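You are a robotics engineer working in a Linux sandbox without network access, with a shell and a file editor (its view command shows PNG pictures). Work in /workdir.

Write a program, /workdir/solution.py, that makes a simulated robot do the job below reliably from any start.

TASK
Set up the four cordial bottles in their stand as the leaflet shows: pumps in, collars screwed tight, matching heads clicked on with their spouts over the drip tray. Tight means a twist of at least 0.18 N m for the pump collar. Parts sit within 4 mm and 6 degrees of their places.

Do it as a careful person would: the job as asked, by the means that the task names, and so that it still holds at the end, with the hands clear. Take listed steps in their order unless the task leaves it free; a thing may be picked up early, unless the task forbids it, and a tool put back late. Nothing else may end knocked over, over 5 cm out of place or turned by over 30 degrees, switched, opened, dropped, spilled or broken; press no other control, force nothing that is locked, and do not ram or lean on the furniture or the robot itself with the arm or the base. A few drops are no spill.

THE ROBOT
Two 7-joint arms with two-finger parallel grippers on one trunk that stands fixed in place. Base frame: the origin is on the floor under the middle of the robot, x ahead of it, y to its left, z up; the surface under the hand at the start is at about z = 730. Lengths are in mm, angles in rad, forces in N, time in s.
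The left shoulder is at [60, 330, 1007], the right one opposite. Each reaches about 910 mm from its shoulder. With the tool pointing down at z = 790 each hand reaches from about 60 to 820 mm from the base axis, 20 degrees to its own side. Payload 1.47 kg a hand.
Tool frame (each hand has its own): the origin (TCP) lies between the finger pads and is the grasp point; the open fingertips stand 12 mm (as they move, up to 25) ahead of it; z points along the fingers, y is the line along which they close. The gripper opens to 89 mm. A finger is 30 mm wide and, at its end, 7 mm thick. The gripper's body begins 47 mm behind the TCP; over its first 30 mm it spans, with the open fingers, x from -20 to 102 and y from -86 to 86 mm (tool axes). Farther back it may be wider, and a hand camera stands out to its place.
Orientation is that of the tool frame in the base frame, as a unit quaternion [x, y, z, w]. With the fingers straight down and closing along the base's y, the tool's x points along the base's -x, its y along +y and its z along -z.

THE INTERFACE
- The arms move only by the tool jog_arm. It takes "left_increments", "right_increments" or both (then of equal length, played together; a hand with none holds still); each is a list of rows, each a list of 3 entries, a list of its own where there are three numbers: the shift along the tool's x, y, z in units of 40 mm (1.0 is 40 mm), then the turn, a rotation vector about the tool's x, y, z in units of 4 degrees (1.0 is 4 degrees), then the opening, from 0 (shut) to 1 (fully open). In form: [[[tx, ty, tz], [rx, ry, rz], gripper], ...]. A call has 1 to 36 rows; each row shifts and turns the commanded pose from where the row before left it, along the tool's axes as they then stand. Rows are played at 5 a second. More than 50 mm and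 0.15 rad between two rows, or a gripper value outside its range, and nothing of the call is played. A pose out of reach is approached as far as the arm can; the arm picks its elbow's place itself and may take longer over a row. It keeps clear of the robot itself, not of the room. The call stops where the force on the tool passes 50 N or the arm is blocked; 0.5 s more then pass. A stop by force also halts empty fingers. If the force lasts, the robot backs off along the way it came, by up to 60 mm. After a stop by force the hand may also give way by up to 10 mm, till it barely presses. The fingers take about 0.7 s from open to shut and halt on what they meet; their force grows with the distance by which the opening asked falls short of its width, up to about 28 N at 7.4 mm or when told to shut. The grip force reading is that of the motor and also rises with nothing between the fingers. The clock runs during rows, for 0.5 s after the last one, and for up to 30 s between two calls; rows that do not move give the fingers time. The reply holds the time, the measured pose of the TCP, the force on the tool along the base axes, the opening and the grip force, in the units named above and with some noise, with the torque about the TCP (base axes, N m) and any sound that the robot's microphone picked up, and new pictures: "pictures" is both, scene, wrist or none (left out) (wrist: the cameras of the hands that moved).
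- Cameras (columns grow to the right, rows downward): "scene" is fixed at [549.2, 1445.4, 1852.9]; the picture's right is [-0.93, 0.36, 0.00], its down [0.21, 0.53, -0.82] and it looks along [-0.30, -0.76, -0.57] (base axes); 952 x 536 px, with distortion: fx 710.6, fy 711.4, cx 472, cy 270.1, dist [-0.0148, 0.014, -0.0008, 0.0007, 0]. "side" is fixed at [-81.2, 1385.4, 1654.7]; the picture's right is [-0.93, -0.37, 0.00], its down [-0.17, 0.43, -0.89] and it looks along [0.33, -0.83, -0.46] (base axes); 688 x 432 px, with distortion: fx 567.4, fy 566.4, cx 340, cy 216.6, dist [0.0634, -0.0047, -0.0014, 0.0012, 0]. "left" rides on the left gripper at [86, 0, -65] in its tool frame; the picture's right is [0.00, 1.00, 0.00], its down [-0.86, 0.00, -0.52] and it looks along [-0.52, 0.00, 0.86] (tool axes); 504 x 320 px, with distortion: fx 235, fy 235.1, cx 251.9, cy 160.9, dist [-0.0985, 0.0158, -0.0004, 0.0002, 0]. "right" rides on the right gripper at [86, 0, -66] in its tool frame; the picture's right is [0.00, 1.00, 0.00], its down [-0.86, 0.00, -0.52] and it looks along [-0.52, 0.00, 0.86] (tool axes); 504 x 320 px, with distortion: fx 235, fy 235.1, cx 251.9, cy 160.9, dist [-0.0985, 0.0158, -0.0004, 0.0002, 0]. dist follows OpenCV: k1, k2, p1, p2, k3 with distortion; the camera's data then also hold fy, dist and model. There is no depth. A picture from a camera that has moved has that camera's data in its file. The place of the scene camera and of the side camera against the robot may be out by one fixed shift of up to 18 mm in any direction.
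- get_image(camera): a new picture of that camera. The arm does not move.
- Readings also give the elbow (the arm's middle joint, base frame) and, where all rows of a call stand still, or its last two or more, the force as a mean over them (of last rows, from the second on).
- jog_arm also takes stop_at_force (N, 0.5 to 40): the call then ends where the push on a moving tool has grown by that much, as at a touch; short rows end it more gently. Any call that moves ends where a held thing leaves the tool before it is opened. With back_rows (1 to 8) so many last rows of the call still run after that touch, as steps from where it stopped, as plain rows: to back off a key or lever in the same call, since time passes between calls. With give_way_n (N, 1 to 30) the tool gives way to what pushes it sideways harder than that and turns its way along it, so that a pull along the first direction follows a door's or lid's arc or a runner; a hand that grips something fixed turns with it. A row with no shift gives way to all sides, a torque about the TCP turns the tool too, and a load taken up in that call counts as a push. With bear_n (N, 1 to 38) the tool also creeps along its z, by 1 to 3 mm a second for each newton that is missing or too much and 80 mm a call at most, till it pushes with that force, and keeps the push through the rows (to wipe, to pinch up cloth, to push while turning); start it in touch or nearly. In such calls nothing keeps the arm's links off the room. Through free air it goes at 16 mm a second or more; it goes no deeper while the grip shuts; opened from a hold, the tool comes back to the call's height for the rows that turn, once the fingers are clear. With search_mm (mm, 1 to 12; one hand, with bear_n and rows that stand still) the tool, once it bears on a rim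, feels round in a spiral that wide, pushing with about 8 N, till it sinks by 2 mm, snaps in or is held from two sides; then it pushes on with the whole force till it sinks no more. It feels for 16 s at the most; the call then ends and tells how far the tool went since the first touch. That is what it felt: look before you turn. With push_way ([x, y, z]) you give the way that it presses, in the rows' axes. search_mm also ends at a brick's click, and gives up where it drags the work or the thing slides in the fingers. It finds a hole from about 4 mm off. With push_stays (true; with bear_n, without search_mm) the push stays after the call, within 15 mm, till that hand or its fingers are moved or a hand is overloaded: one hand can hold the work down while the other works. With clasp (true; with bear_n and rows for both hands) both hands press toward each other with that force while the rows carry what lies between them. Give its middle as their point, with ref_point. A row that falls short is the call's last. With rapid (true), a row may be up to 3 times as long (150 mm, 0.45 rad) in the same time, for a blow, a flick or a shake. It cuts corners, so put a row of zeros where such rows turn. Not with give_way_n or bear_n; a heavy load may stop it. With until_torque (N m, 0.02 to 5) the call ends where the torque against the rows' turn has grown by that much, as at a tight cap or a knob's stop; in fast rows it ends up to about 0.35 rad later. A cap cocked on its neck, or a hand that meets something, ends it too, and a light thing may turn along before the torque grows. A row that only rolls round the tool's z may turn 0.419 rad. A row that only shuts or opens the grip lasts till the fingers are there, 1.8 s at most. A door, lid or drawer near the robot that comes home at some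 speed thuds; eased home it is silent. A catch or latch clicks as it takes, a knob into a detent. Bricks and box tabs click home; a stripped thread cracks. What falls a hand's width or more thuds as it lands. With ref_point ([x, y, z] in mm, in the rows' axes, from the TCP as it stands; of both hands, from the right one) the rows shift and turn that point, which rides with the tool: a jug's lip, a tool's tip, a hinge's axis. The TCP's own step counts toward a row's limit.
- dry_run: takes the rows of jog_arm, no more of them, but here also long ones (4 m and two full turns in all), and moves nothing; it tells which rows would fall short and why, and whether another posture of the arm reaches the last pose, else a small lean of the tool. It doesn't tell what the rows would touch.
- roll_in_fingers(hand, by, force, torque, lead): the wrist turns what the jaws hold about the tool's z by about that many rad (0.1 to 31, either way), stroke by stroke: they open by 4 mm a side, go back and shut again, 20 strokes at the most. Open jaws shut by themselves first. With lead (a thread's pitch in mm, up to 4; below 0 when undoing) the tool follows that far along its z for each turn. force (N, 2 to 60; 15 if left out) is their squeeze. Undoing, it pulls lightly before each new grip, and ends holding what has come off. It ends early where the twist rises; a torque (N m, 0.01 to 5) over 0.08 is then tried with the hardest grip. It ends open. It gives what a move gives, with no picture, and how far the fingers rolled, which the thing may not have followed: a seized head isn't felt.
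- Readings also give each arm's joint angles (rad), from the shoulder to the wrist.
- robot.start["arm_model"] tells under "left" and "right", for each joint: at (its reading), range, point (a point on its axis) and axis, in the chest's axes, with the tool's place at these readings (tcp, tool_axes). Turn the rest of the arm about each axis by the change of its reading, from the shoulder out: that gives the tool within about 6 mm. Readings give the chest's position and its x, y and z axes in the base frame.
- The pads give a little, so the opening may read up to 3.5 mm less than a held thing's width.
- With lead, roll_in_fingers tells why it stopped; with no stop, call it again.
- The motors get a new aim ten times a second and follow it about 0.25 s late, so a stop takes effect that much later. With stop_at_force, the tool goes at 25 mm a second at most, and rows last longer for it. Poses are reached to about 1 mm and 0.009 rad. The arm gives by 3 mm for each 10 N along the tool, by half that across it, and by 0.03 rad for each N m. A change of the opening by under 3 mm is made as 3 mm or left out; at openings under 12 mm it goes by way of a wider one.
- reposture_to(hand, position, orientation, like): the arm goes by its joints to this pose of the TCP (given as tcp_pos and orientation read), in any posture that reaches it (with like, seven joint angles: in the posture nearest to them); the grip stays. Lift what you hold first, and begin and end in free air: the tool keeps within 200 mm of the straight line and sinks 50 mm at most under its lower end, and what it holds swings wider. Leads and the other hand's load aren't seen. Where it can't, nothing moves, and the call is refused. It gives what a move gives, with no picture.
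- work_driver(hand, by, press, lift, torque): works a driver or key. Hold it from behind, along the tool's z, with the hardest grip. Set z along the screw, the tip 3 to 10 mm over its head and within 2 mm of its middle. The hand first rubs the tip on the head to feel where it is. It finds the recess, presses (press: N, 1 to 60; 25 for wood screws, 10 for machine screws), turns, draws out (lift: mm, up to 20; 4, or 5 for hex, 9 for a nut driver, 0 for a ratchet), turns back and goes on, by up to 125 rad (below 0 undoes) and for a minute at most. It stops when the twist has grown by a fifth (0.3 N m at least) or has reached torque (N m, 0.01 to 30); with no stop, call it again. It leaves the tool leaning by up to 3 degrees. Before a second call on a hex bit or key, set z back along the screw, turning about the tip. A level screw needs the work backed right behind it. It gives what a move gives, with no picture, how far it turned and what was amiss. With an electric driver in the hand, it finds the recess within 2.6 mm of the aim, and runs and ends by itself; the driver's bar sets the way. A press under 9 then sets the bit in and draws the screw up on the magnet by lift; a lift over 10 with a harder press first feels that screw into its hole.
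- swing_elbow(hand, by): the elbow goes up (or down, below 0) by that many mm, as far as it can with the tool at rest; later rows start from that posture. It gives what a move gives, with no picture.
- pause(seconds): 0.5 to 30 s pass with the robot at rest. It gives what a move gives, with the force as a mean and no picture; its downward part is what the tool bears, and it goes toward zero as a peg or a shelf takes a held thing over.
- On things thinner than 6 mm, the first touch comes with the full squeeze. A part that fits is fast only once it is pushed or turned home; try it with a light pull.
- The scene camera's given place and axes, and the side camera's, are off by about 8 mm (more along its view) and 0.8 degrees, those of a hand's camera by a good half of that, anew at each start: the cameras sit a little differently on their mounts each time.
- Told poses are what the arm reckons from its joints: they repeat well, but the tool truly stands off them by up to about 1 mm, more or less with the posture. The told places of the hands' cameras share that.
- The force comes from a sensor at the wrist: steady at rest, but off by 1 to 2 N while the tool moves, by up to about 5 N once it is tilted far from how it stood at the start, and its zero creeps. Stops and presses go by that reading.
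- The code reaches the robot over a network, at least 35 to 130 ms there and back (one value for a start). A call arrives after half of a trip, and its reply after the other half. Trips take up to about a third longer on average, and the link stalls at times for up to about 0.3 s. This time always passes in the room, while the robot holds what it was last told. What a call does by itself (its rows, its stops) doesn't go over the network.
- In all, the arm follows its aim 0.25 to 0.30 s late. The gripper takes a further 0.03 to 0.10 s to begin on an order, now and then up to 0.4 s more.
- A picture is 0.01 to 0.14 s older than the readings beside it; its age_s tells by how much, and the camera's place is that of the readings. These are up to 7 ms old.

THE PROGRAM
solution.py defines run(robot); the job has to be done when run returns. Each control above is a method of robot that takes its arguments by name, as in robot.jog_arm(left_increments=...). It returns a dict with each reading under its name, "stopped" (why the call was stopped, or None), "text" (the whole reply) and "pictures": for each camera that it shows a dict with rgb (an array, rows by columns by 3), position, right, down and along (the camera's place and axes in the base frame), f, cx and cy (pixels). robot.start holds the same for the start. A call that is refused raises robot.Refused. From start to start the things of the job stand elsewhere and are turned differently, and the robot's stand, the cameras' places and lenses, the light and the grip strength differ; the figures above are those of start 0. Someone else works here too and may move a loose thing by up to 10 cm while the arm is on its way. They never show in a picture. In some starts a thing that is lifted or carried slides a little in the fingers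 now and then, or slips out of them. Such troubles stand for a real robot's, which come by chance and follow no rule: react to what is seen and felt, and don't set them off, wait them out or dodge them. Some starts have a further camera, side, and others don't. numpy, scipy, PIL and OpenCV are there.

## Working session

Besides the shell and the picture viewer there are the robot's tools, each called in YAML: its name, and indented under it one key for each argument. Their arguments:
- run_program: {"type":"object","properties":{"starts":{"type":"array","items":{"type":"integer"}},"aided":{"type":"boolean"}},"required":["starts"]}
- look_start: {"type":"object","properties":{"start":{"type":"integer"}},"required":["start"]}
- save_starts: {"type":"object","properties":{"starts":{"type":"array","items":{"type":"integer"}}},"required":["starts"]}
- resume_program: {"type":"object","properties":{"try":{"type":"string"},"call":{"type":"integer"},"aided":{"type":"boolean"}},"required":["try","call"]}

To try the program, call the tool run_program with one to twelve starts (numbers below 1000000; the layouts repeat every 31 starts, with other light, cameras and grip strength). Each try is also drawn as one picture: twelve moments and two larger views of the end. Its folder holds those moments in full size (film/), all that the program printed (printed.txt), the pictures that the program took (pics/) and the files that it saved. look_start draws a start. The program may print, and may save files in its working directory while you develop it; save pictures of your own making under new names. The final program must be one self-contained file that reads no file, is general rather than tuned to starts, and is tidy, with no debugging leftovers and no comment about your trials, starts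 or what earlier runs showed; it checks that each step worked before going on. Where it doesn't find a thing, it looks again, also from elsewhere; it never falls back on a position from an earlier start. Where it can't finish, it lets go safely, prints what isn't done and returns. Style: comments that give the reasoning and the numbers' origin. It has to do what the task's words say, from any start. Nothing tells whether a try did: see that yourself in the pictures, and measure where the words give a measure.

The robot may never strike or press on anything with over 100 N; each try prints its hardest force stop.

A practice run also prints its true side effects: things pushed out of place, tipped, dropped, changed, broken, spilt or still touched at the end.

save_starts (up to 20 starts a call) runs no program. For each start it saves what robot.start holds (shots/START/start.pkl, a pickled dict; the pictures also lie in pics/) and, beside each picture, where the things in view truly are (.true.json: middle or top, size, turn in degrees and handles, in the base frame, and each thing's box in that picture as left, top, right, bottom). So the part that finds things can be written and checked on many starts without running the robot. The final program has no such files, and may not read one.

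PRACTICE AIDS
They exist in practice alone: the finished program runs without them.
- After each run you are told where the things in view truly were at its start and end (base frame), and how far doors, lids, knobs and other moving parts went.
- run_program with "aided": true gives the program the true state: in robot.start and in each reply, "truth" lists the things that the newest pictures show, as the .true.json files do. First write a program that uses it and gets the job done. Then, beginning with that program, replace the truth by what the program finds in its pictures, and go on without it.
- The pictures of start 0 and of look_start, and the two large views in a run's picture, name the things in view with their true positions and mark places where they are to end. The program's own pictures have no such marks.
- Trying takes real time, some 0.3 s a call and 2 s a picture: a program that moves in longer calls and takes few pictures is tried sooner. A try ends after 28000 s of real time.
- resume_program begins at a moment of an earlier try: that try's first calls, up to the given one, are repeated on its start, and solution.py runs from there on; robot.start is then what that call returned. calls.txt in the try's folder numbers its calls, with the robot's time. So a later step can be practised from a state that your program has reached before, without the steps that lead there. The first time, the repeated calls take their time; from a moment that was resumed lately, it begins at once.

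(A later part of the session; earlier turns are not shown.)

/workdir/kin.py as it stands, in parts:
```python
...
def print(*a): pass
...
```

run_program:
  starts: [391,371,372,373,374,375,376,377,378,379,380,381]
  aided: false

```text
start 391: the program ran to its end; ended at 1254 s after 612 calls; force stops 0; side effects: none; picture: runs/061_start391/film.png
truly, at the start (base frame, mm): bottle stand middle [469.0, 78.0, 758.0], turned -89.0 degrees; cordial bottle middle [403.0, 504.0, 807.0], turned 85.0 degrees; pump middle [600.0, -137.0, 825.0], turned -90.0 degrees; cordial bottle middle [396.0, 406.0, 807.0], turned -14.0 degrees; pump middle [600.0, -199.0, 825.0], turned -90.0 degrees; cordial bottle middle [359.0, 317.0, 807.0], turned 1.0 degrees; pump middle [600.0, -261.0, 825.0], turned -90.0 degrees; cordial bottle middle [505.0, 397.0, 807.0], turned 88.0 degrees; pump middle [600.0, -323.0, 825.0], turned -90.0 degrees; pump collar middle [536.0, -142.0, 745.0], turned -23.0 degrees; pump head middle [366.0, -219.0, 748.0], turned 83.0 degrees; pump collar middle [460.0, -141.0, 745.0], turned 132.0 degrees; pump head middle [329.0, -341.0, 742.0], turned 178.0 degrees; pump collar middle [517.0, -261.0, 745.0], turned 109.0 degrees; pump head middle [380.0, -121.0, 748.0], turned 123.0 degrees; pump collar middle [549.0, -322.0, 745.0], turned 178.0 degrees
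truly, at the end (base frame, mm): bottle stand middle [469.0, 76.0, 758.0], turned -89.0 degrees; cordial bottle middle [495.0, 182.0, 817.0], turned -1.0 degrees; pump middle [499.0, -28.0, 847.0], turned -72.0 degrees; cordial bottle middle [496.0, 112.0, 817.0], turned -91.0 degrees; pump middle [496.0, 111.0, 847.0], turned -42.0 degrees; cordial bottle middle [497.0, 42.0, 817.0], turned -91.0 degrees; pump middle [495.0, 182.0, 847.0], turned -51.0 degrees; cordial bottle middle [498.0, -28.0, 817.0], turned 89.0 degrees; pump middle [496.0, 42.0, 847.0], turned -71.0 degrees; pump collar middle [497.0, 42.0, 883.0], turned 90.0 degrees; pump head middle [472.0, 182.0, 929.0], turned -89.0 degrees; pump collar middle [495.0, 182.0, 883.0], turned 156.0 degrees; pump head middle [474.0, 111.0, 929.0], turned -90.0 degrees; pump collar middle [496.0, 112.0, 883.0], turned -2.0 degrees; pump head middle [474.0, 41.0, 929.0], turned -89.0 degrees; pump collar middle [498.0, -28.0, 883.0], turned 170.0 degrees

start 371: the program ran to its end; ended at 1264 s after 614 calls; force stops 0; side effects: none; picture: runs/061_start371/film.png
truly, at the start (base frame, mm): bottle stand middle [459.0, -22.0, 758.0], turned 9.0 degrees; cordial bottle middle [523.0, 448.0, 807.0], turned -30.0 degrees; pump middle [600.0, -187.0, 825.0], turned -90.0 degrees; cordial bottle middle [461.0, 261.0, 807.0], turned 26.0 degrees; pump middle [600.0, -249.0, 825.0], turned -90.0 degrees; cordial bottle middle [379.0, 389.0, 807.0], turned -1.0 degrees; pump middle [600.0, -311.0, 825.0], turned -90.0 degrees; cordial bottle middle [350.0, 243.0, 807.0], turned 107.0 degrees; pump middle [600.0, -373.0, 825.0], turned -90.0 degrees; pump collar middle [456.0, -305.0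, 745.0], turned 115.0 degrees; pump head middle [383.0, -252.0, 748.0], turned -124.0 degrees; pump collar middle [486.0, -240.0, 745.0], turned -124.0 degrees; pump head middle [402.0, -379.0, 748.0], turned -90.0 degrees; pump collar middle [527.0, -324.0, 745.0], turned 110.0 degrees; pump head middle [358.0, -156.0, 748.0], turned 120.0 degrees; pump collar middle [520.0, -418.0, 745.0], turned -17.0 degrees
truly, at the end (base frame, mm): bottle stand middle [459.0, -22.0, 758.0], turned 9.0 degrees; cordial bottle middle [351.0, -11.0, 817.0], turned 8.0 degrees; pump middle [489.0, 11.0, 847.0], turned -70.0 degrees; cordial bottle middle [420.0, 0.0, 817.0], turned 7.0 degrees; pump middle [559.0, 22.0, 847.0], turned -77.0 degrees; cordial bottle middle [489.0, 11.0, 817.0], turned 7.0 degrees; pump middle [351.0, -11.0, 847.0], turned -43.0 degrees; cordial bottle middle [559.0, 22.0, 817.0], turned 7.0 degrees; pump middle [420.0, 0.0, 847.0], turned -33.0 degrees; pump collar middle [559.0, 22.0, 883.0], turned 147.0 degrees; pump head middle [354.0, -33.0, 929.0], turned 9.0 degrees; pump collar middle [489.0, 11.0, 883.0], turned -107.0 degrees; pump head middle [424.0, -22.0, 929.0], turned 9.0 degrees; pump collar middle [351.0, -11.0, 883.0], turned 24.0 degrees; pump head middle [492.0, -12.0, 929.0], turned 8.0 degrees; pump collar middle [420.0, 0.0, 883.0], turned 30.0 degrees

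start 372: the program ran to its end; ended at 1320 s after 624 calls; force stops 0; side effects: none; picture: runs/061_start372/film.png
truly, at the start (base frame, mm): bottle stand middle [488.0, -45.0, 758.0], turned -13.0 degrees; cordial bottle middle [527.0, 360.0, 807.0], turned -141.0 degrees; pump middle [583.0, -250.0, 825.0], turned -92.0 degrees; cordial bottle middle [432.0, 285.0, 807.0], turned -170.0 degrees; pump middle [581.0, -312.0, 825.0], turned -92.0 degrees; cordial bottle middle [508.0, 177.0, 807.0], turned 94.0 degrees; pump middle [580.0, -374.0, 825.0], turned -92.0 degrees; cordial bottle middle [400.0, 176.0, 807.0], turned -80.0 degrees; pump middle [578.0, -436.0, 825.0], turned -92.0 degrees; pump collar middle [628.0, -334.0, 744.0], turned 82.0 degrees; pump head middle [429.0, -353.0, 748.0], turned -159.0 degrees; pump collar middle [519.0, -362.0, 745.0], turned -86.0 degrees; pump head middle [369.0, -481.0, 748.0], turned -56.0 degrees; pump collar middle [439.0, -192.0, 744.0], turned 173.0 degrees; pump head middle [356.0, -255.0, 748.0], turned 105.0 degrees; pump collar middle [462.0, -445.0, 745.0], turned -17.0 degrees
truly, at the end (base frame, mm): bottle stand middle [488.0, -45.0, 758.0], turned -13.0 degrees; cordial bottle middle [393.0, 6.0, 817.0], turned 165.0 degrees; pump middle [529.0, -26.0, 847.0], turned -71.0 degrees; cordial bottle middle [461.0, -10.0, 817.0], turned 165.0 degrees; pump middle [461.0, -9.0, 847.0], turned -63.0 degrees; cordial bottle middle [529.0, -26.0, 817.0], turned 75.0 degrees; pump middle [392.0, 7.0, 847.0], turned -34.0 degrees; cordial bottle middle [597.0, -42.0, 817.0], turned -105.0 degrees; pump middle [597.0, -42.0, 847.0], turned -55.0 degrees; pump collar middle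 [393.0, 6.0, 883.0], turned 139.0 degrees; pump head middle [387.0, -15.0, 929.0], turned -13.0 degrees; pump collar middle [461.0, -10.0, 883.0], turned -15.0 degrees; pump head middle [456.0, -32.0, 929.0], turned -13.0 degrees; pump collar middle [529.0, -26.0, 883.0], turned 122.0 degrees; pump head middle [523.0, -48.0, 929.0], turned -14.0 degrees; pump collar middle [597.0, -42.0, 883.0], turned 39.0 degrees

start 373: the program ran to its end; ended at 1411 s after 712 calls; force stops 0; side effects: none; picture: runs/061_start373/film.png
truly, at the start (base frame, mm): bottle stand middle [563.0, -51.0, 758.0], turned -16.0 degrees; cordial bottle middle [629.0, 335.0, 807.0], turned -74.0 degrees; pump middle [700.0, -237.0, 825.0], turned -90.0 degrees; cordial bottle middle [501.0, 324.0, 807.0], turned 83.0 degrees; pump middle [700.0, -299.0, 825.0], turned -90.0 degrees; cordial bottle middle [531.0, 193.0, 807.0], turned 143.0 degrees; pump middle [700.0, -361.0, 825.0], turned -90.0 degrees; cordial bottle middle [443.0, 222.0, 807.0], turned 64.0 degrees; pump middle [700.0, -423.0, 825.0], turned -90.0 degrees; pump collar middle [628.0, -210.0, 745.0], turned -70.0 degrees; pump head middle [502.0, -297.0, 748.0], turned -90.0 degrees; pump collar middle [571.0, -348.0, 745.0], turned -83.0 degrees; pump head middle [482.0, -483.0, 748.0], turned -2.0 degrees; pump collar middle [426.0, -292.0, 743.0], turned 86.0 degrees; pump head middle [601.0, -283.0, 748.0], turned -73.0 degrees; pump collar middle [675.0, -480.0, 743.0], turned 77.0 degrees
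truly, at the end (base frame, mm): bottle stand middle [563.0, -51.0, 758.0], turned -16.0 degrees; cordial bottle middle [469.0, 4.0, 817.0], turned 163.0 degrees; pump middle [605.0, -33.0, 847.0], turned -79.0 degrees; cordial bottle middle [537.0, -15.0, 817.0], turned 73.0 degrees; pump middle [469.0, 4.0, 847.0], turned -67.0 degrees; cordial bottle middle [604.0, -34.0, 817.0], turned 162.0 degrees; pump middle [536.0, -15.0, 847.0], turned -65.0 degrees; cordial bottle middle [672.0, -53.0, 817.0], turned -18.0 degrees; pump middle [672.0, -52.0, 847.0], turned -59.0 degrees; pump collar middle [537.0, -15.0, 883.0], turned -81.0 degrees; pump head middle [464.0, -18.0, 929.0], turned -15.0 degrees; pump collar middle [672.0, -53.0, 883.0], turned -30.0 degrees; pump head middle [530.0, -37.0, 929.0], turned -15.0 degrees; pump collar middle [469.0, 4.0, 883.0], turned 126.0 degrees; pump head middle [598.0, -55.0, 929.0], turned -16.0 degrees; pump collar middle [604.0, -34.0, 883.0], turned 159.0 degrees
Looking round again: the teal bottle has slipped out of the fingers.
Looking round again: the collar is not where it was.

start 374: the program ran to its end; ended at 1254 s after 614 calls; force stops 0; side effects: none; picture: runs/061_start374/film.png
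truly, at the start (base frame, mm): bottle stand middle [529.0, 97.0, 758.0], turned -177.0 degrees; cordial bottle middle [602.0, 491.0, 807.0], turned -90.0 degrees; pump middle [650.0, -87.0, 825.0], turned -90.0 degrees; cordial bottle middle [398.0, 314.0, 807.0], turned -144.0 degrees; pump middle [650.0, -149.0, 825.0], turned -90.0 degrees; cordial bottle middle [579.0, 400.0, 807.0], turned -171.0 degrees; pump middle [650.0, -211.0, 825.0], turned -90.0 degrees; cordial bottle middle [481.0, 435.0, 807.0], turned 30.0 degrees; pump middle [650.0, -273.0, 825.0], turned -90.0 degrees; pump collar middle [438.0, -13.0, 739.0], turned 95.0 degrees; pump head middle [475.0, -149.0, 748.0], turned -136.0 degrees; pump collar middle [605.0, -112.0, 745.0], turned -93.0 degrees; pump head middle [490.0, -305.0, 748.0], turned 81.0 degrees; pump collar middle [569.0, -45.0, 745.0], turned -41.0 degrees; pump head middle [378.0, -34.0, 742.0], turned -8.0 degrees; pump collar middle [591.0, -323.0, 745.0], turned 1.0 degrees
truly, at the end (base frame, mm): bottle stand middle [529.0, 97.0, 758.0], turned -177.0 degrees; cordial bottle middle [636.0, 75.0, 817.0], turned -89.0 degrees; pump middle [426.0, 64.0, 847.0], turned -78.0 degrees; cordial bottle middle [566.0, 71.0, 817.0], turned -179.0 degrees; pump middle [495.0, 68.0, 847.0], turned -74.0 degrees; cordial bottle middle [496.0, 68.0, 817.0], turned -179.0 degrees; pump middle [636.0, 75.0, 847.0], turned -70.0 degrees; cordial bottle middle [426.0, 64.0, 817.0], turned 1.0 degrees; pump middle [565.0, 71.0, 847.0], turned -59.0 degrees; pump collar middle [426.0, 64.0, 883.0], turned 106.0 degrees; pump head middle [635.0, 97.0, 929.0], turned -177.0 degrees; pump collar middle [496.0, 68.0, 883.0], turned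 -36.0 degrees; pump head middle [564.0, 94.0, 929.0], turned -176.0 degrees; pump collar middle [636.0, 75.0, 883.0], turned 2.0 degrees; pump head middle [494.0, 91.0, 929.0], turned -177.0 degrees; pump collar middle [566.0, 71.0, 883.0], turned 118.0 degrees

start 375: the program ran to its end; ended at 1889 s after 906 calls; force stops 0; side effects: none; picture: runs/061_start375/film.png
truly, at the start (base frame, mm): bottle stand middle [620.0, -19.0, 758.0], turned -94.0 degrees; cordial bottle middle [645.0, 342.0, 807.0], turned -93.0 degrees; pump middle [700.0, -237.0, 825.0], turned -90.0 degrees; cordial bottle middle [437.0, 314.0, 807.0], turned 59.0 degrees; pump middle [700.0, -299.0, 825.0], turned -90.0 degrees; cordial bottle middle [566.0, 209.0, 807.0], turned -128.0 degrees; pump middle [700.0, -361.0, 825.0], turned -90.0 degrees; cordial bottle middle [470.0, 224.0, 807.0], turned -120.0 degrees; pump middle [700.0, -423.0, 825.0], turned -90.0 degrees; pump collar middle [559.0, -218.0, 745.0], turned -90.0 degrees; pump head middle [648.0, -254.0, 748.0], turned 157.0 degrees; pump collar middle [454.0, -363.0, 745.0], turned -129.0 degrees; pump head middle [422.0, -511.0, 742.0], turned 65.0 degrees; pump collar middle [446.0, -180.0, 743.0], turned -125.0 degrees; pump head middle [533.0, -431.0, 748.0], turned -46.0 degrees; pump collar middle [732.0, -483.0, 743.0], turned -175.0 degrees
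truly, at the end (base frame, mm): bottle stand middle [620.0, -19.0, 758.0], turned -94.0 degrees; cordial bottle middle [654.0, 84.0, 817.0], turned 175.0 degrees; pump middle [654.0, 84.0, 847.0], turned -39.0 degrees; cordial bottle middle [649.0, 14.0, 817.0], turned -5.0 degrees; pump middle [640.0, -125.0, 847.0], turned -71.0 degrees; cordial bottle middle [645.0, -55.0, 817.0], turned -95.0 degrees; pump middle [645.0, -55.0, 847.0], turned -51.0 degrees; cordial bottle middle [641.0, -125.0, 817.0], turned 175.0 degrees; pump middle [649.0, 15.0, 847.0], turned -56.0 degrees; pump collar middle [654.0, 84.0, 883.0], turned -72.0 degrees; pump head middle [631.0, 85.0, 929.0], turned -94.0 degrees; pump collar middle [645.0, -55.0, 883.0], turned -108.0 degrees; pump head middle [626.0, 17.0, 930.0], turned -94.0 degrees; pump collar middle [649.0, 14.0, 883.0], turned 165.0 degrees; pump head middle [622.0, -54.0, 929.0], turned -94.0 degrees; pump collar middle [641.0, -125.0, 883.0], turned -178.0 degrees
Looking round again: the pump rack is not where it was.
Looking round again: the collar has slipped out of the fingers.
Looking round again: the right arm has no free way.
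Looking round again: the collar has slipped out of the fingers.

start 376: the program ran to its end; ended at 1209 s after 614 calls; force stops 0; side effects: none; picture: runs/061_start376/film.png
truly, at the start (base frame, mm): bottle stand middle [597.0, 137.0, 758.0], turned -86.0 degrees; cordial bottle middle [589.0, 485.0, 807.0], turned 179.0 degrees; pump middle [689.0, -89.0, 825.0], turned -92.0 degrees; cordial bottle middle [497.0, 478.0, 807.0], turned -48.0 degrees; pump middle [686.0, -151.0, 825.0], turned -92.0 degrees; cordial bottle middle [621.0, 341.0, 807.0], turned 121.0 degrees; pump middle [683.0, -213.0, 825.0], turned -92.0 degrees; cordial bottle middle [483.0, 381.0, 807.0], turned 87.0 degrees; pump middle [681.0, -275.0, 825.0], turned -92.0 degrees; pump collar middle [600.0, -91.0, 745.0], turned 86.0 degrees; pump head middle [428.0, -122.0, 748.0], turned -101.0 degrees; pump collar middle [571.0, -155.0, 745.0], turned -126.0 degrees; pump head middle [492.0, -303.0, 752.0], turned -176.0 degrees; pump collar middle [571.0, -241.0, 745.0], turned 26.0 degrees; pump head middle [471.0, -51.0, 748.0], turned -166.0 degrees; pump collar middle [585.0, -330.0, 743.0], turned 23.0 degrees
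truly, at the end (base frame, mm): bottle stand middle [597.0, 137.0, 758.0], turned -86.0 degrees; cordial bottle middle [618.0, 244.0, 817.0], turned 92.0 degrees; pump middle [618.0, 243.0, 847.0], turned -44.0 degrees; cordial bottle middle [623.0, 174.0, 817.0], turned -178.0 degrees; pump middle [622.0, 174.0, 847.0], turned -32.0 degrees; cordial bottle middle [627.0, 104.0, 817.0], turned 2.0 degrees; pump middle [631.0, 34.0, 847.0], turned -69.0 degrees; cordial bottle middle [631.0, 34.0, 817.0], turned 92.0 degrees; pump middle [627.0, 104.0, 847.0], turned -69.0 degrees; pump collar middle [623.0, 174.0, 883.0], turned -154.0 degrees; pump head middle [595.0, 241.0, 929.0], turned -86.0 degrees; pump collar middle [618.0, 244.0, 883.0], turned -98.0 degrees; pump head middle [600.0, 173.0, 929.0], turned -87.0 degrees; pump collar middle [627.0, 104.0, 883.0], turned 38.0 degrees; pump head middle [605.0, 103.0, 929.0], turned -87.0 degrees; pump collar middle [631.0, 34.0, 883.0], turned 141.0 degrees

start 377: the program ran to its end; ended at 1470 s after 704 calls; force stops 0; side effects: none; picture: runs/061_start377/film.png
truly, at the start (base frame, mm): bottle stand middle [633.0, 128.0, 758.0], turned -94.0 degrees; cordial bottle middle [622.0, 487.0, 807.0], turned 94.0 degrees; pump middle [700.0, -93.0, 825.0], turned -89.0 degrees; cordial bottle middle [503.0, 366.0, 807.0], turned 71.0 degrees; pump middle [701.0, -155.0, 825.0], turned -89.0 degrees; cordial bottle middle [610.0, 349.0, 807.0], turned -45.0 degrees; pump middle [702.0, -216.0, 825.0], turned -89.0 degrees; cordial bottle middle [445.0, 445.0, 807.0], turned -92.0 degrees; pump middle [703.0, -278.0, 825.0], turned -89.0 degrees; pump collar middle [506.0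, -96.0, 745.0], turned -4.0 degrees; pump head middle [493.0, -151.0, 748.0], turned 97.0 degrees; pump collar middle [601.0, -153.0, 745.0], turned -89.0 degrees; pump head middle [473.0, -323.0, 748.0], turned 48.0 degrees; pump collar middle [602.0, -221.0, 745.0], turned -89.0 degrees; pump head middle [468.0, 0.0, 742.0], turned -137.0 degrees; pump collar middle [592.0, -302.0, 745.0], turned -67.0 degrees
truly, at the end (base frame, mm): bottle stand middle [633.0, 128.0, 758.0], turned -94.0 degrees; cordial bottle middle [668.0, 230.0, 817.0], turned -6.0 degrees; pump middle [667.0, 231.0, 847.0], turned -56.0 degrees; cordial bottle middle [663.0, 161.0, 817.0], turned -5.0 degrees; pump middle [663.0, 160.0, 847.0], turned -75.0 degrees; cordial bottle middle [658.0, 91.0, 817.0], turned 174.0 degrees; pump middle [658.0, 91.0, 847.0], turned -57.0 degrees; cordial bottle middle [653.0, 21.0, 817.0], turned -96.0 degrees; pump middle [653.0, 20.0, 847.0], turned -66.0 degrees; pump collar middle [668.0, 230.0, 883.0], turned 35.0 degrees; pump head middle [645.0, 232.0, 929.0], turned -93.0 degrees; pump collar middle [658.0, 91.0, 883.0], turned -69.0 degrees; pump head middle [640.0, 162.0, 929.0], turned -94.0 degrees; pump collar middle [663.0, 161.0, 883.0], turned -69.0 degrees; pump head middle [635.0, 92.0, 929.0], turned -94.0 degrees; pump collar middle [653.0, 21.0, 883.0], turned -93.0 degrees
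Looking round again: the teal head has slipped out of the fingers.

start 378: the program ran to its end; ended at 1411 s after 672 calls; force stops 0; side effects: none; picture: runs/061_start378/film.png
truly, at the start (base frame, mm): bottle stand middle [521.0, 111.0, 758.0], turned -173.0 degrees; cordial bottle middle [591.0, 417.0, 807.0], turned -134.0 degrees; pump middle [650.0, -137.0, 825.0], turned -90.0 degrees; cordial bottle middle [452.0, 494.0, 807.0], turned -118.0 degrees; pump middle [650.0, -199.0, 825.0], turned -90.0 degrees; cordial bottle middle [576.0, 294.0, 807.0], turned -41.0 degrees; pump middle [650.0, -261.0, 825.0], turned -90.0 degrees; cordial bottle middle [454.0, 405.0, 807.0], turned 95.0 degrees; pump middle [650.0, -323.0, 825.0], turned -90.0 degrees; pump collar middle [447.0, -79.0, 743.0], turned -126.0 degrees; pump head middle [516.0, -226.0, 748.0], turned -176.0 degrees; pump collar middle [704.0, -223.0, 743.0], turned -44.0 degrees; pump head middle [514.0, -333.0, 748.0], turned -116.0 degrees; pump collar middle [596.0, -265.0, 745.0], turned -5.0 degrees; pump head middle [452.0, -131.0, 748.0], turned -90.0 degrees; pump collar middle [657.0, -383.0, 743.0], turned -27.0 degrees
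truly, at the end (base frame, mm): bottle stand middle [521.0, 111.0, 758.0], turned -173.0 degrees; cordial bottle middle [629.0, 96.0, 817.0], turned -175.0 degrees; pump middle [490.0, 80.0, 847.0], turned -55.0 degrees; cordial bottle middle [559.0, 88.0, 817.0], turned -175.0 degrees; pump middle [629.0, 97.0, 847.0], turned -71.0 degrees; cordial bottle middle [490.0, 80.0, 817.0], turned 5.0 degrees; pump middle [559.0, 89.0, 847.0], turned -54.0 degrees; cordial bottle middle [420.0, 72.0, 817.0], turned 95.0 degrees; pump middle [420.0, 71.0, 847.0], turned -50.0 degrees; pump collar middle [629.0, 96.0, 883.0], turned -169.0 degrees; pump head middle [626.0, 120.0, 929.0], turned -173.0 degrees; pump collar middle [420.0, 72.0, 883.0], turned -42.0 degrees; pump head middle [556.0, 111.0, 929.0], turned -173.0 degrees; pump collar middle [559.0, 88.0, 883.0], turned 70.0 degrees; pump head middle [487.0, 103.0, 929.0], turned -173.0 degrees; pump collar middle [490.0, 80.0, 883.0], turned 77.0 degrees

start 379: the program ran to its end; ended at 1344 s after 658 calls; force stops 0; side effects: none; picture: runs/061_start379/film.png
truly, at the start (base frame, mm): bottle stand middle [586.0, 208.0, 758.0], turned 173.0 degrees; cordial bottle middle [629.0, 555.0, 807.0], turned -116.0 degrees; pump middle [688.0, -90.0, 825.0], turned -90.0 degrees; cordial bottle middle [425.0, 378.0, 805.0], turned 149.0 degrees; pump middle [689.0, -152.0, 825.0], turned -90.0 degrees; cordial bottle middle [614.0, 430.0, 807.0], turned -58.0 degrees; pump middle [689.0, -214.0, 825.0], turned -90.0 degrees; cordial bottle middle [482.0, 483.0, 807.0], turned -98.0 degrees; pump middle [689.0, -276.0, 825.0], turned -90.0 degrees; pump collar middle [497.0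, -165.0, 745.0], turned 32.0 degrees; pump head middle [473.0, -12.0, 742.0], turned -95.0 degrees; pump collar middle [616.0, -158.0, 745.0], turned 101.0 degrees; pump head middle [519.0, -321.0, 743.0], turned -124.0 degrees; pump collar middle [637.0, -88.0, 745.0], turned 81.0 degrees; pump head middle [457.0, -85.0, 748.0], turned 47.0 degrees; pump collar middle [441.0, -281.0, 745.0], turned 73.0 degrees
truly, at the end (base frame, mm): bottle stand middle [587.0, 208.0, 758.0], turned 173.0 degrees; cordial bottle middle [687.0, 167.0, 817.0], turned 170.0 degrees; pump middle [687.0, 167.0, 847.0], turned -70.0 degrees; cordial bottle middle [618.0, 176.0, 817.0], turned 171.0 degrees; pump middle [618.0, 176.0, 847.0], turned -58.0 degrees; cordial bottle middle [549.0, 185.0, 817.0], turned -99.0 degrees; pump middle [548.0, 184.0, 847.0], turned -50.0 degrees; cordial bottle middle [479.0, 194.0, 817.0], turned -100.0 degrees; pump middle [479.0, 194.0, 847.0], turned -46.0 degrees; pump collar middle [618.0, 176.0, 883.0], turned 47.0 degrees; pump head middle [690.0, 189.0, 929.0], turned 173.0 degrees; pump collar middle [479.0, 194.0, 883.0], turned -125.0 degrees; pump head middle [621.0, 198.0, 929.0], turned 172.0 degrees; pump collar middle [687.0, 167.0, 883.0], turned 111.0 degrees; pump head middle [551.0, 207.0, 929.0], turned 172.0 degrees; pump collar middle [549.0, 185.0, 883.0], turned 104.0 degrees
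Looking round again: the collar is not where it was.

start 380: the program ran to its end; ended at 1512 s after 717 calls; force stops 0; side effects: none; picture: runs/061_start380/film.png
truly, at the start (base frame, mm): bottle stand middle [508.0, 86.0, 758.0], turned -97.0 degrees; cordial bottle middle [530.0, 486.0, 807.0], turned -45.0 degrees; pump middle [600.0, -137.0, 825.0], turned -90.0 degrees; cordial bottle middle [536.0, 345.0, 807.0], turned -96.0 degrees; pump middle [600.0, -199.0, 825.0], turned -90.0 degrees; cordial bottle middle [350.0, 441.0, 807.0], turned -63.0 degrees; pump middle [600.0, -261.0, 825.0], turned -90.0 degrees; cordial bottle middle [363.0, 279.0, 807.0], turned 64.0 degrees; pump middle [600.0, -323.0, 825.0], turned -90.0 degrees; pump collar middle [332.0, -310.0, 744.0], turned 171.0 degrees; pump head middle [349.0, -81.0, 742.0], turned -85.0 degrees; pump collar middle [533.0, -178.0, 745.0], turned 75.0 degrees; pump head middle [418.0, -333.0, 748.0], turned -113.0 degrees; pump collar middle [469.0, -226.0, 745.0], turned 136.0 degrees; pump head middle [390.0, -158.0, 748.0], turned -15.0 degrees; pump collar middle [495.0, -357.0, 745.0], turned 85.0 degrees
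truly, at the end (base frame, mm): bottle stand middle [508.0, 86.0, 758.0], turned -98.0 degrees; cordial bottle middle [550.0, 186.0, 817.0], turned -99.0 degrees; pump middle [541.0, 117.0, 847.0], turned -60.0 degrees; cordial bottle middle [540.0, 117.0, 817.0], turned 171.0 degrees; pump middle [532.0, 47.0, 847.0], turned -56.0 degrees; cordial bottle middle [531.0, 48.0, 817.0], turned 171.0 degrees; pump middle [550.0, 186.0, 847.0], turned -47.0 degrees; cordial bottle middle [522.0, -22.0, 817.0], turned -10.0 degrees; pump middle [522.0, -22.0, 847.0], turned -66.0 degrees; pump collar middle [522.0, -22.0, 883.0], turned -83.0 degrees; pump head middle [528.0, 189.0, 929.0], turned -98.0 degrees; pump collar middle [540.0, 117.0, 883.0], turned -164.0 degrees; pump head middle [518.0, 120.0, 929.0], turned -98.0 degrees; pump collar middle [550.0, 186.0, 883.0], turned 168.0 degrees; pump head middle [509.0, 50.0, 929.0], turned -98.0 degrees; pump collar middle [531.0, 47.0, 883.0], turned 147.0 degrees
Looking round again: the green bottle has slipped out of the fingers.
Looking round again: the green head has slipped out of the fingers.

start 381: the program ran to its end; ended at 1273 s after 640 calls; force stops 0; side effects: none; picture: runs/061_start381/film.png
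truly, at the start (base frame, mm): bottle stand middle [524.0, 28.0, 758.0], turned -87.0 degrees; cordial bottle middle [499.0, 349.0, 807.0], turned 122.0 degrees; pump middle [600.0, -187.0, 825.0], turned -90.0 degrees; cordial bottle middle [381.0, 365.0, 807.0], turned -60.0 degrees; pump middle [600.0, -249.0, 825.0], turned -90.0 degrees; cordial bottle middle [395.0, 127.0, 756.0], turned -82.0 degrees; pump middle [600.0, -311.0, 825.0], turned -90.0 degrees; cordial bottle middle [484.0, 264.0, 807.0], turned 146.0 degrees; pump middle [600.0, -373.0, 825.0], turned -90.0 degrees; pump collar middle [415.0, -364.0, 745.0], turned -103.0 degrees; pump head middle [379.0, -221.0, 748.0], turned -172.0 degrees; pump collar middle [507.0, -171.0, 745.0], turned -150.0 degrees; pump head middle [554.0, -362.0, 748.0], turned 174.0 degrees; pump collar middle [336.0, -364.0, 744.0], turned -123.0 degrees; pump head middle [393.0, -133.0, 748.0], turned -136.0 degrees; pump collar middle [452.0, -424.0, 744.0], turned -166.0 degrees
truly, at the end (base frame, mm): bottle stand middle [525.0, 28.0, 758.0], turned -87.0 degrees; cordial bottle middle [548.0, 134.0, 817.0], turned 1.0 degrees; pump middle [551.0, 64.0, 847.0], turned -60.0 degrees; cordial bottle middle [550.0, 64.0, 817.0], turned -180.0 degrees; pump middle [547.0, 134.0, 847.0], turned -50.0 degrees; cordial bottle middle [554.0, -6.0, 817.0], turned 90.0 degrees; pump middle [556.0, -76.0, 847.0], turned -65.0 degrees; cordial bottle middle [557.0, -75.0, 817.0], turned 91.0 degrees; pump middle [554.0, -6.0, 847.0], turned -53.0 degrees; pump collar middle [548.0, 134.0, 883.0], turned -106.0 degrees; pump head middle [524.0, 133.0, 929.0], turned -87.0 degrees; pump collar middle [550.0, 64.0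, 883.0], turned -49.0 degrees; pump head middle [528.0, 63.0, 929.0], turned -87.0 degrees; pump collar middle [557.0, -75.0, 883.0], turned -23.0 degrees; pump head middle [531.0, -7.0, 929.0], turned -88.0 degrees; pump collar middle [554.0, -6.0, 883.0], turned -79.0 degrees
```

```bash
cd /workdir; cat yh2.py; python3 yh2.py 061 391:469,76,-89 371:459,-22,9 372:488,-45,-13 373:563,-51,-16 374:529,97,-177 375:620,-19,-94 376:597,137,-86 377:633,128,-94 378:521,111,-173 379:587,208,173 380:508,86,-98 381:525,28,-87; grep -h "Not done\|While leaving" runs/061_*/printed.txt; cmp solution.py solution_061.py && echo same
```

```text
# crops of the yellow head in the last tour only, with its expected outline: yh2.py RUN start:x,y,yaw ...
import sys,glob,json,cv2,numpy as np
run=sys.argv[1];tiles=[]
for a in sys.argv[2:]:
    s,p=a.split(':');x,y,yaw=map(float,p.split(','));c,sn=np.cos(np.radians(yaw)),np.sin(np.radians(yaw))
    W=lambda P:np.array([(x+c*u-sn*v,y+sn*u+c*v,z) for u,v,z in P])
    pts=W([(105,27.5,942.5),(105,-23,936),(105,27.5,883),(35,27.5,942.5),(35,-23,936)]);cand=[]
    fs=sorted(glob.glob(f'runs/{run}_start{s}/pics/*t.json'),key=lambda f:int(f.split('/')[-1].split('_')[0]))[-9:]
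    for f in fs:
        J=json.load(open(f));R=np.array([J['right'],J['down'],J['along']]);L=(pts-J['position'])@R.T
        if L[:,2].min()<50: continue
        px=cv2.projectPoints(L,np.zeros(3),np.zeros(3),np.array([[J['f'],0,J['cx']],[0,J['fy'],J['cy']],[0,0,1]]),np.array(J['dist'],float))[0][:,0]
        if not((px[:2]>5).all() and (px[:2]<(499,310)).all()): continue
        im=cv2.imread(f[:-4]+'png');hsv=cv2.cvtColor(im,cv2.COLOR_BGR2HSV);u,v=px[0].astype(int)
        cand.append((-(hsv[max(v-4,0):v+5,max(u-4,0):u+5,2]>70).mean()*1000+np.linalg.norm(L[0]),im,px))
    row=[]
    for _,im,px in sorted(cand,key=lambda c:c[0])[:2]:
        lo,hi=px.min(0),px.max(0);sz=max(max(hi-lo)*1.5,90);c0=(lo+hi)/2-sz/2;k=230/sz
        t=cv2.warpAffine(im,np.array([[k,0,-k*c0[0]],[0,k,-k*c0[1]]]),(230,230),flags=cv2.INTER_CUBIC)
        q=np.int32((px-c0)*k)
        for i in (0,3): cv2.line(t,tuple(map(int,q[i])),tuple(map(int,q[i+1])),(255,0,255),1)
        row.append(t)
    row+=[np.zeros((230,230,3),np.uint8)]*(2-len(row));t=np.hstack(row);cv2.putText(t,s,(4,18),0,0.6,(255,255,255),2);tiles.append(t)
tiles+=[tiles[0]*0]*(-len(tiles)%3)
cv2.imwrite('v/a.png',np.vstack([np.hstack(tiles[i:i+3]) for i in range(0,len(tiles),3)]))
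same
```

View /workdir/v/a.png

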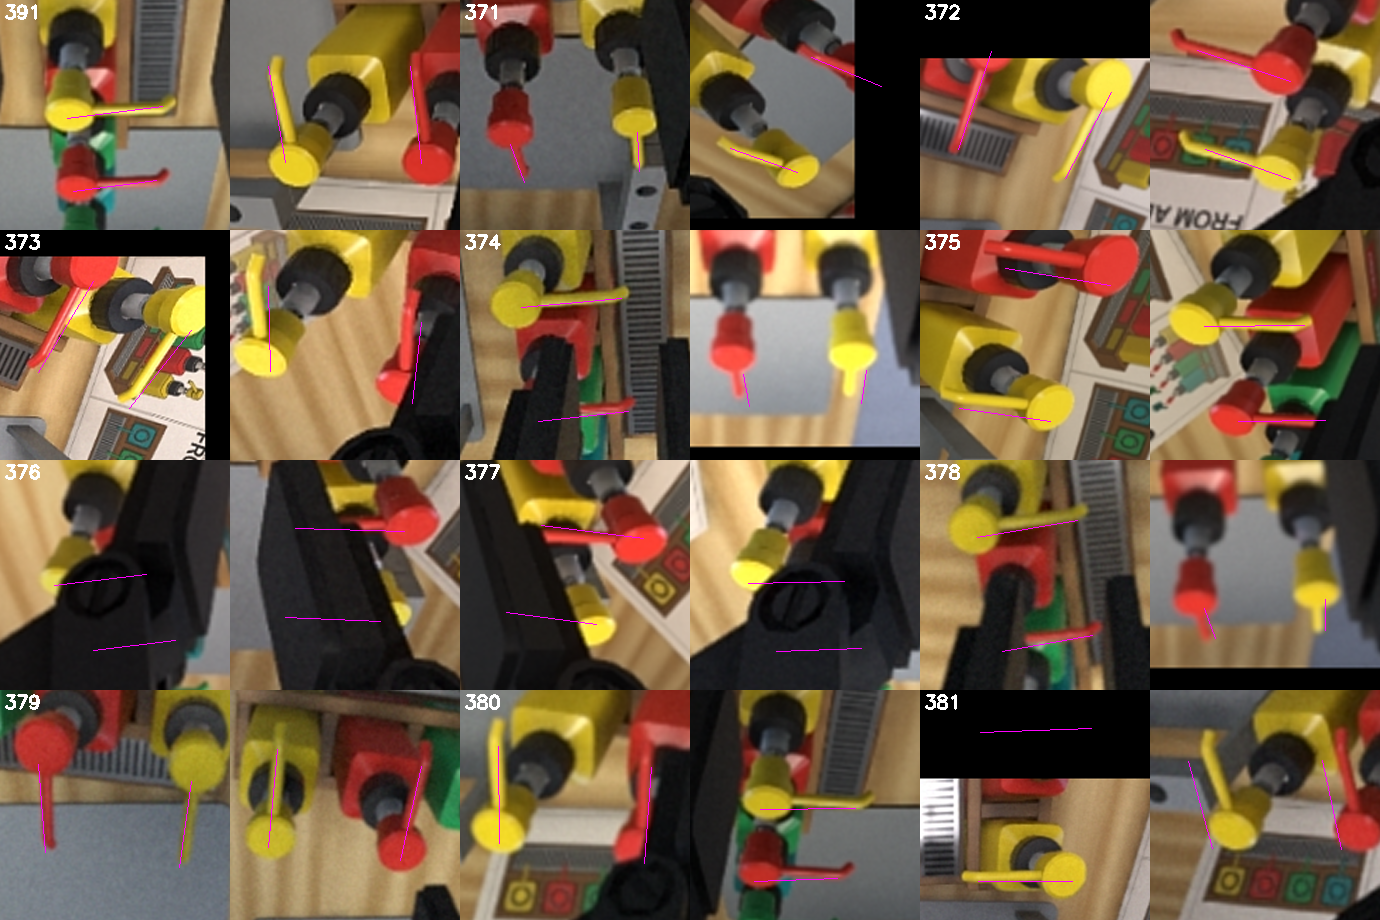

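```bash
cd /workdir; ls runs/061_start376/film; sed -e 's/\[-9:\]/[-24:]/' -e 's/cand.append((-(hsv.*/mid=((px[0]+px[1])\/2).astype(int);yel=lambda u,v:((abs(hsv[max(v-6,0):v+7,max(u-6,0):u+7,0].astype(int)-27)<8)\&(hsv[max(v-6,0):v+7,max(u-6,0):u+7,1]>130)).mean()>0.08;cand.append((-1000*(yel(u,v) and yel(*mid) and yel(*px[1].astype(int)))-int(f.split("\/")[-1].split("_")[0]),im,px))/' yh2.py > yh3.py; python3 yh3.py 061 376:597,137,-86 377:633,128,-94
```

```text
00_0s.png
01_43s.png
02_95s.png
03_133s.png
04_188s.png
05_240s.png
06_339s.png
07_426s.png
08_649s.png
09_944s.png
10_1050s.png
11_1209s.png
```

View /workdir/v/a.png

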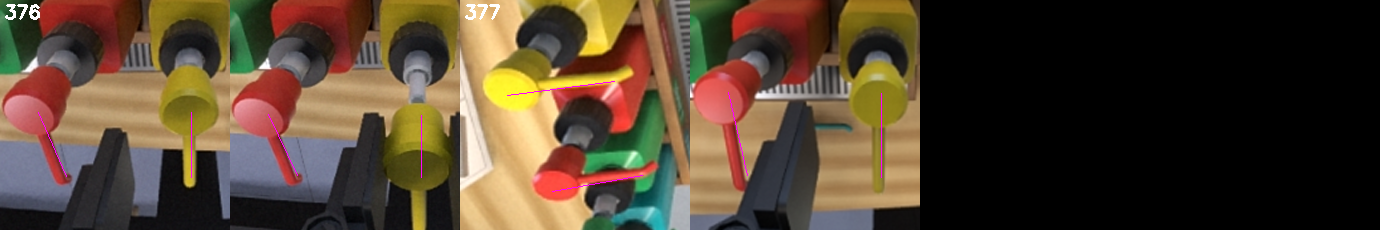

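View /workdir/runs/061_start375/film.png

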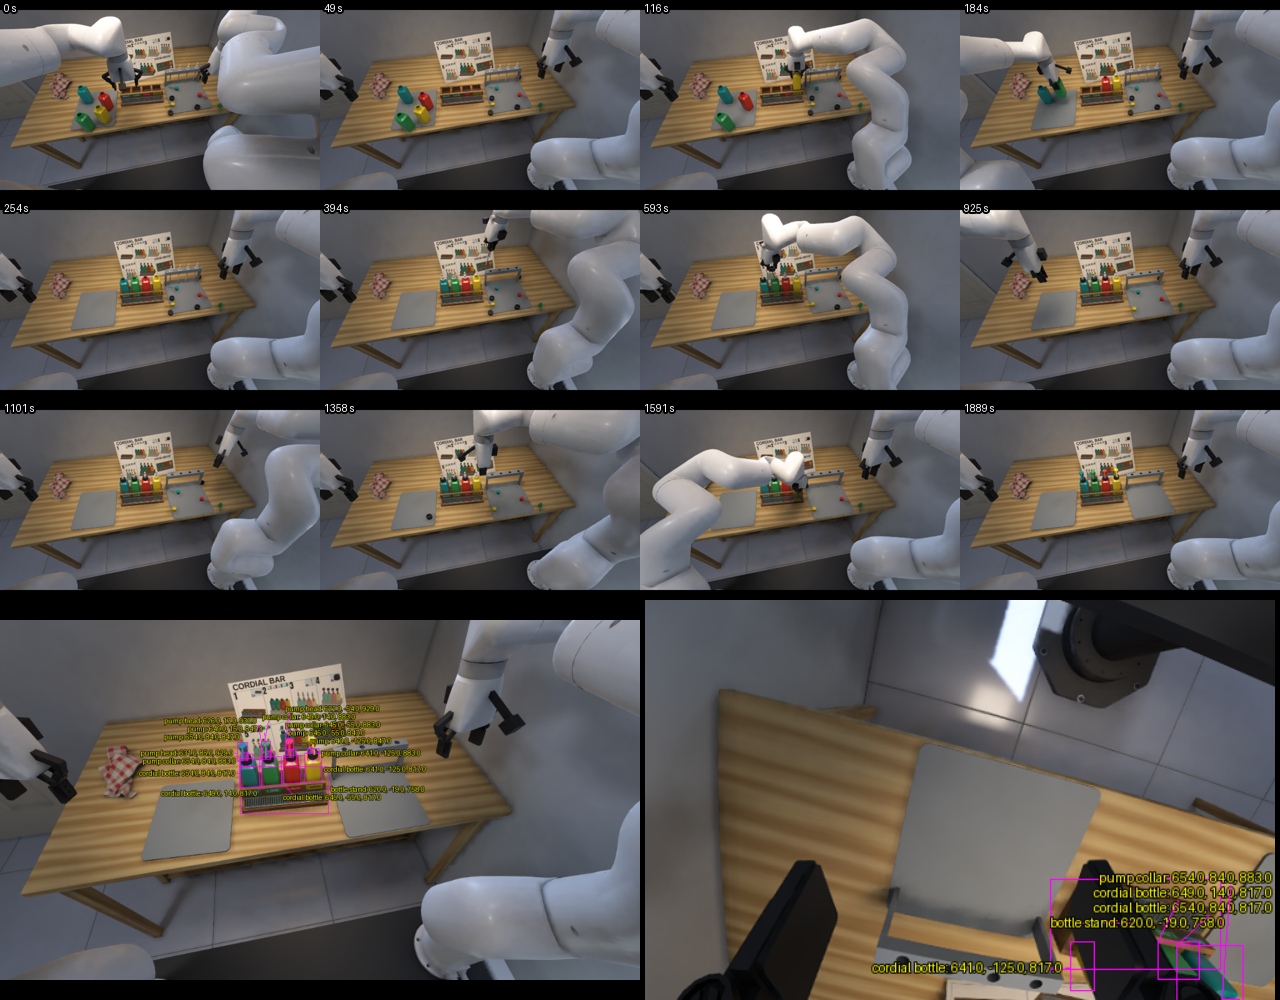

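```bash
cd /workdir; cmp solution.py solution_061.py && echo same; grep -n -i "start [0-9]\|trial\|earlier run\|debug\|TODO" solution.py; grep -n "^import\|^from" solution.py; grep -c "print(" solution.py
```

```text
same
7:import collections
8:import functools
9:import heapq
10:import itertools
12:import cv2
13:import numpy as np
14:from scipy.spatial import ConvexHull
15:from scipy.spatial.transform import Rotation
3
```

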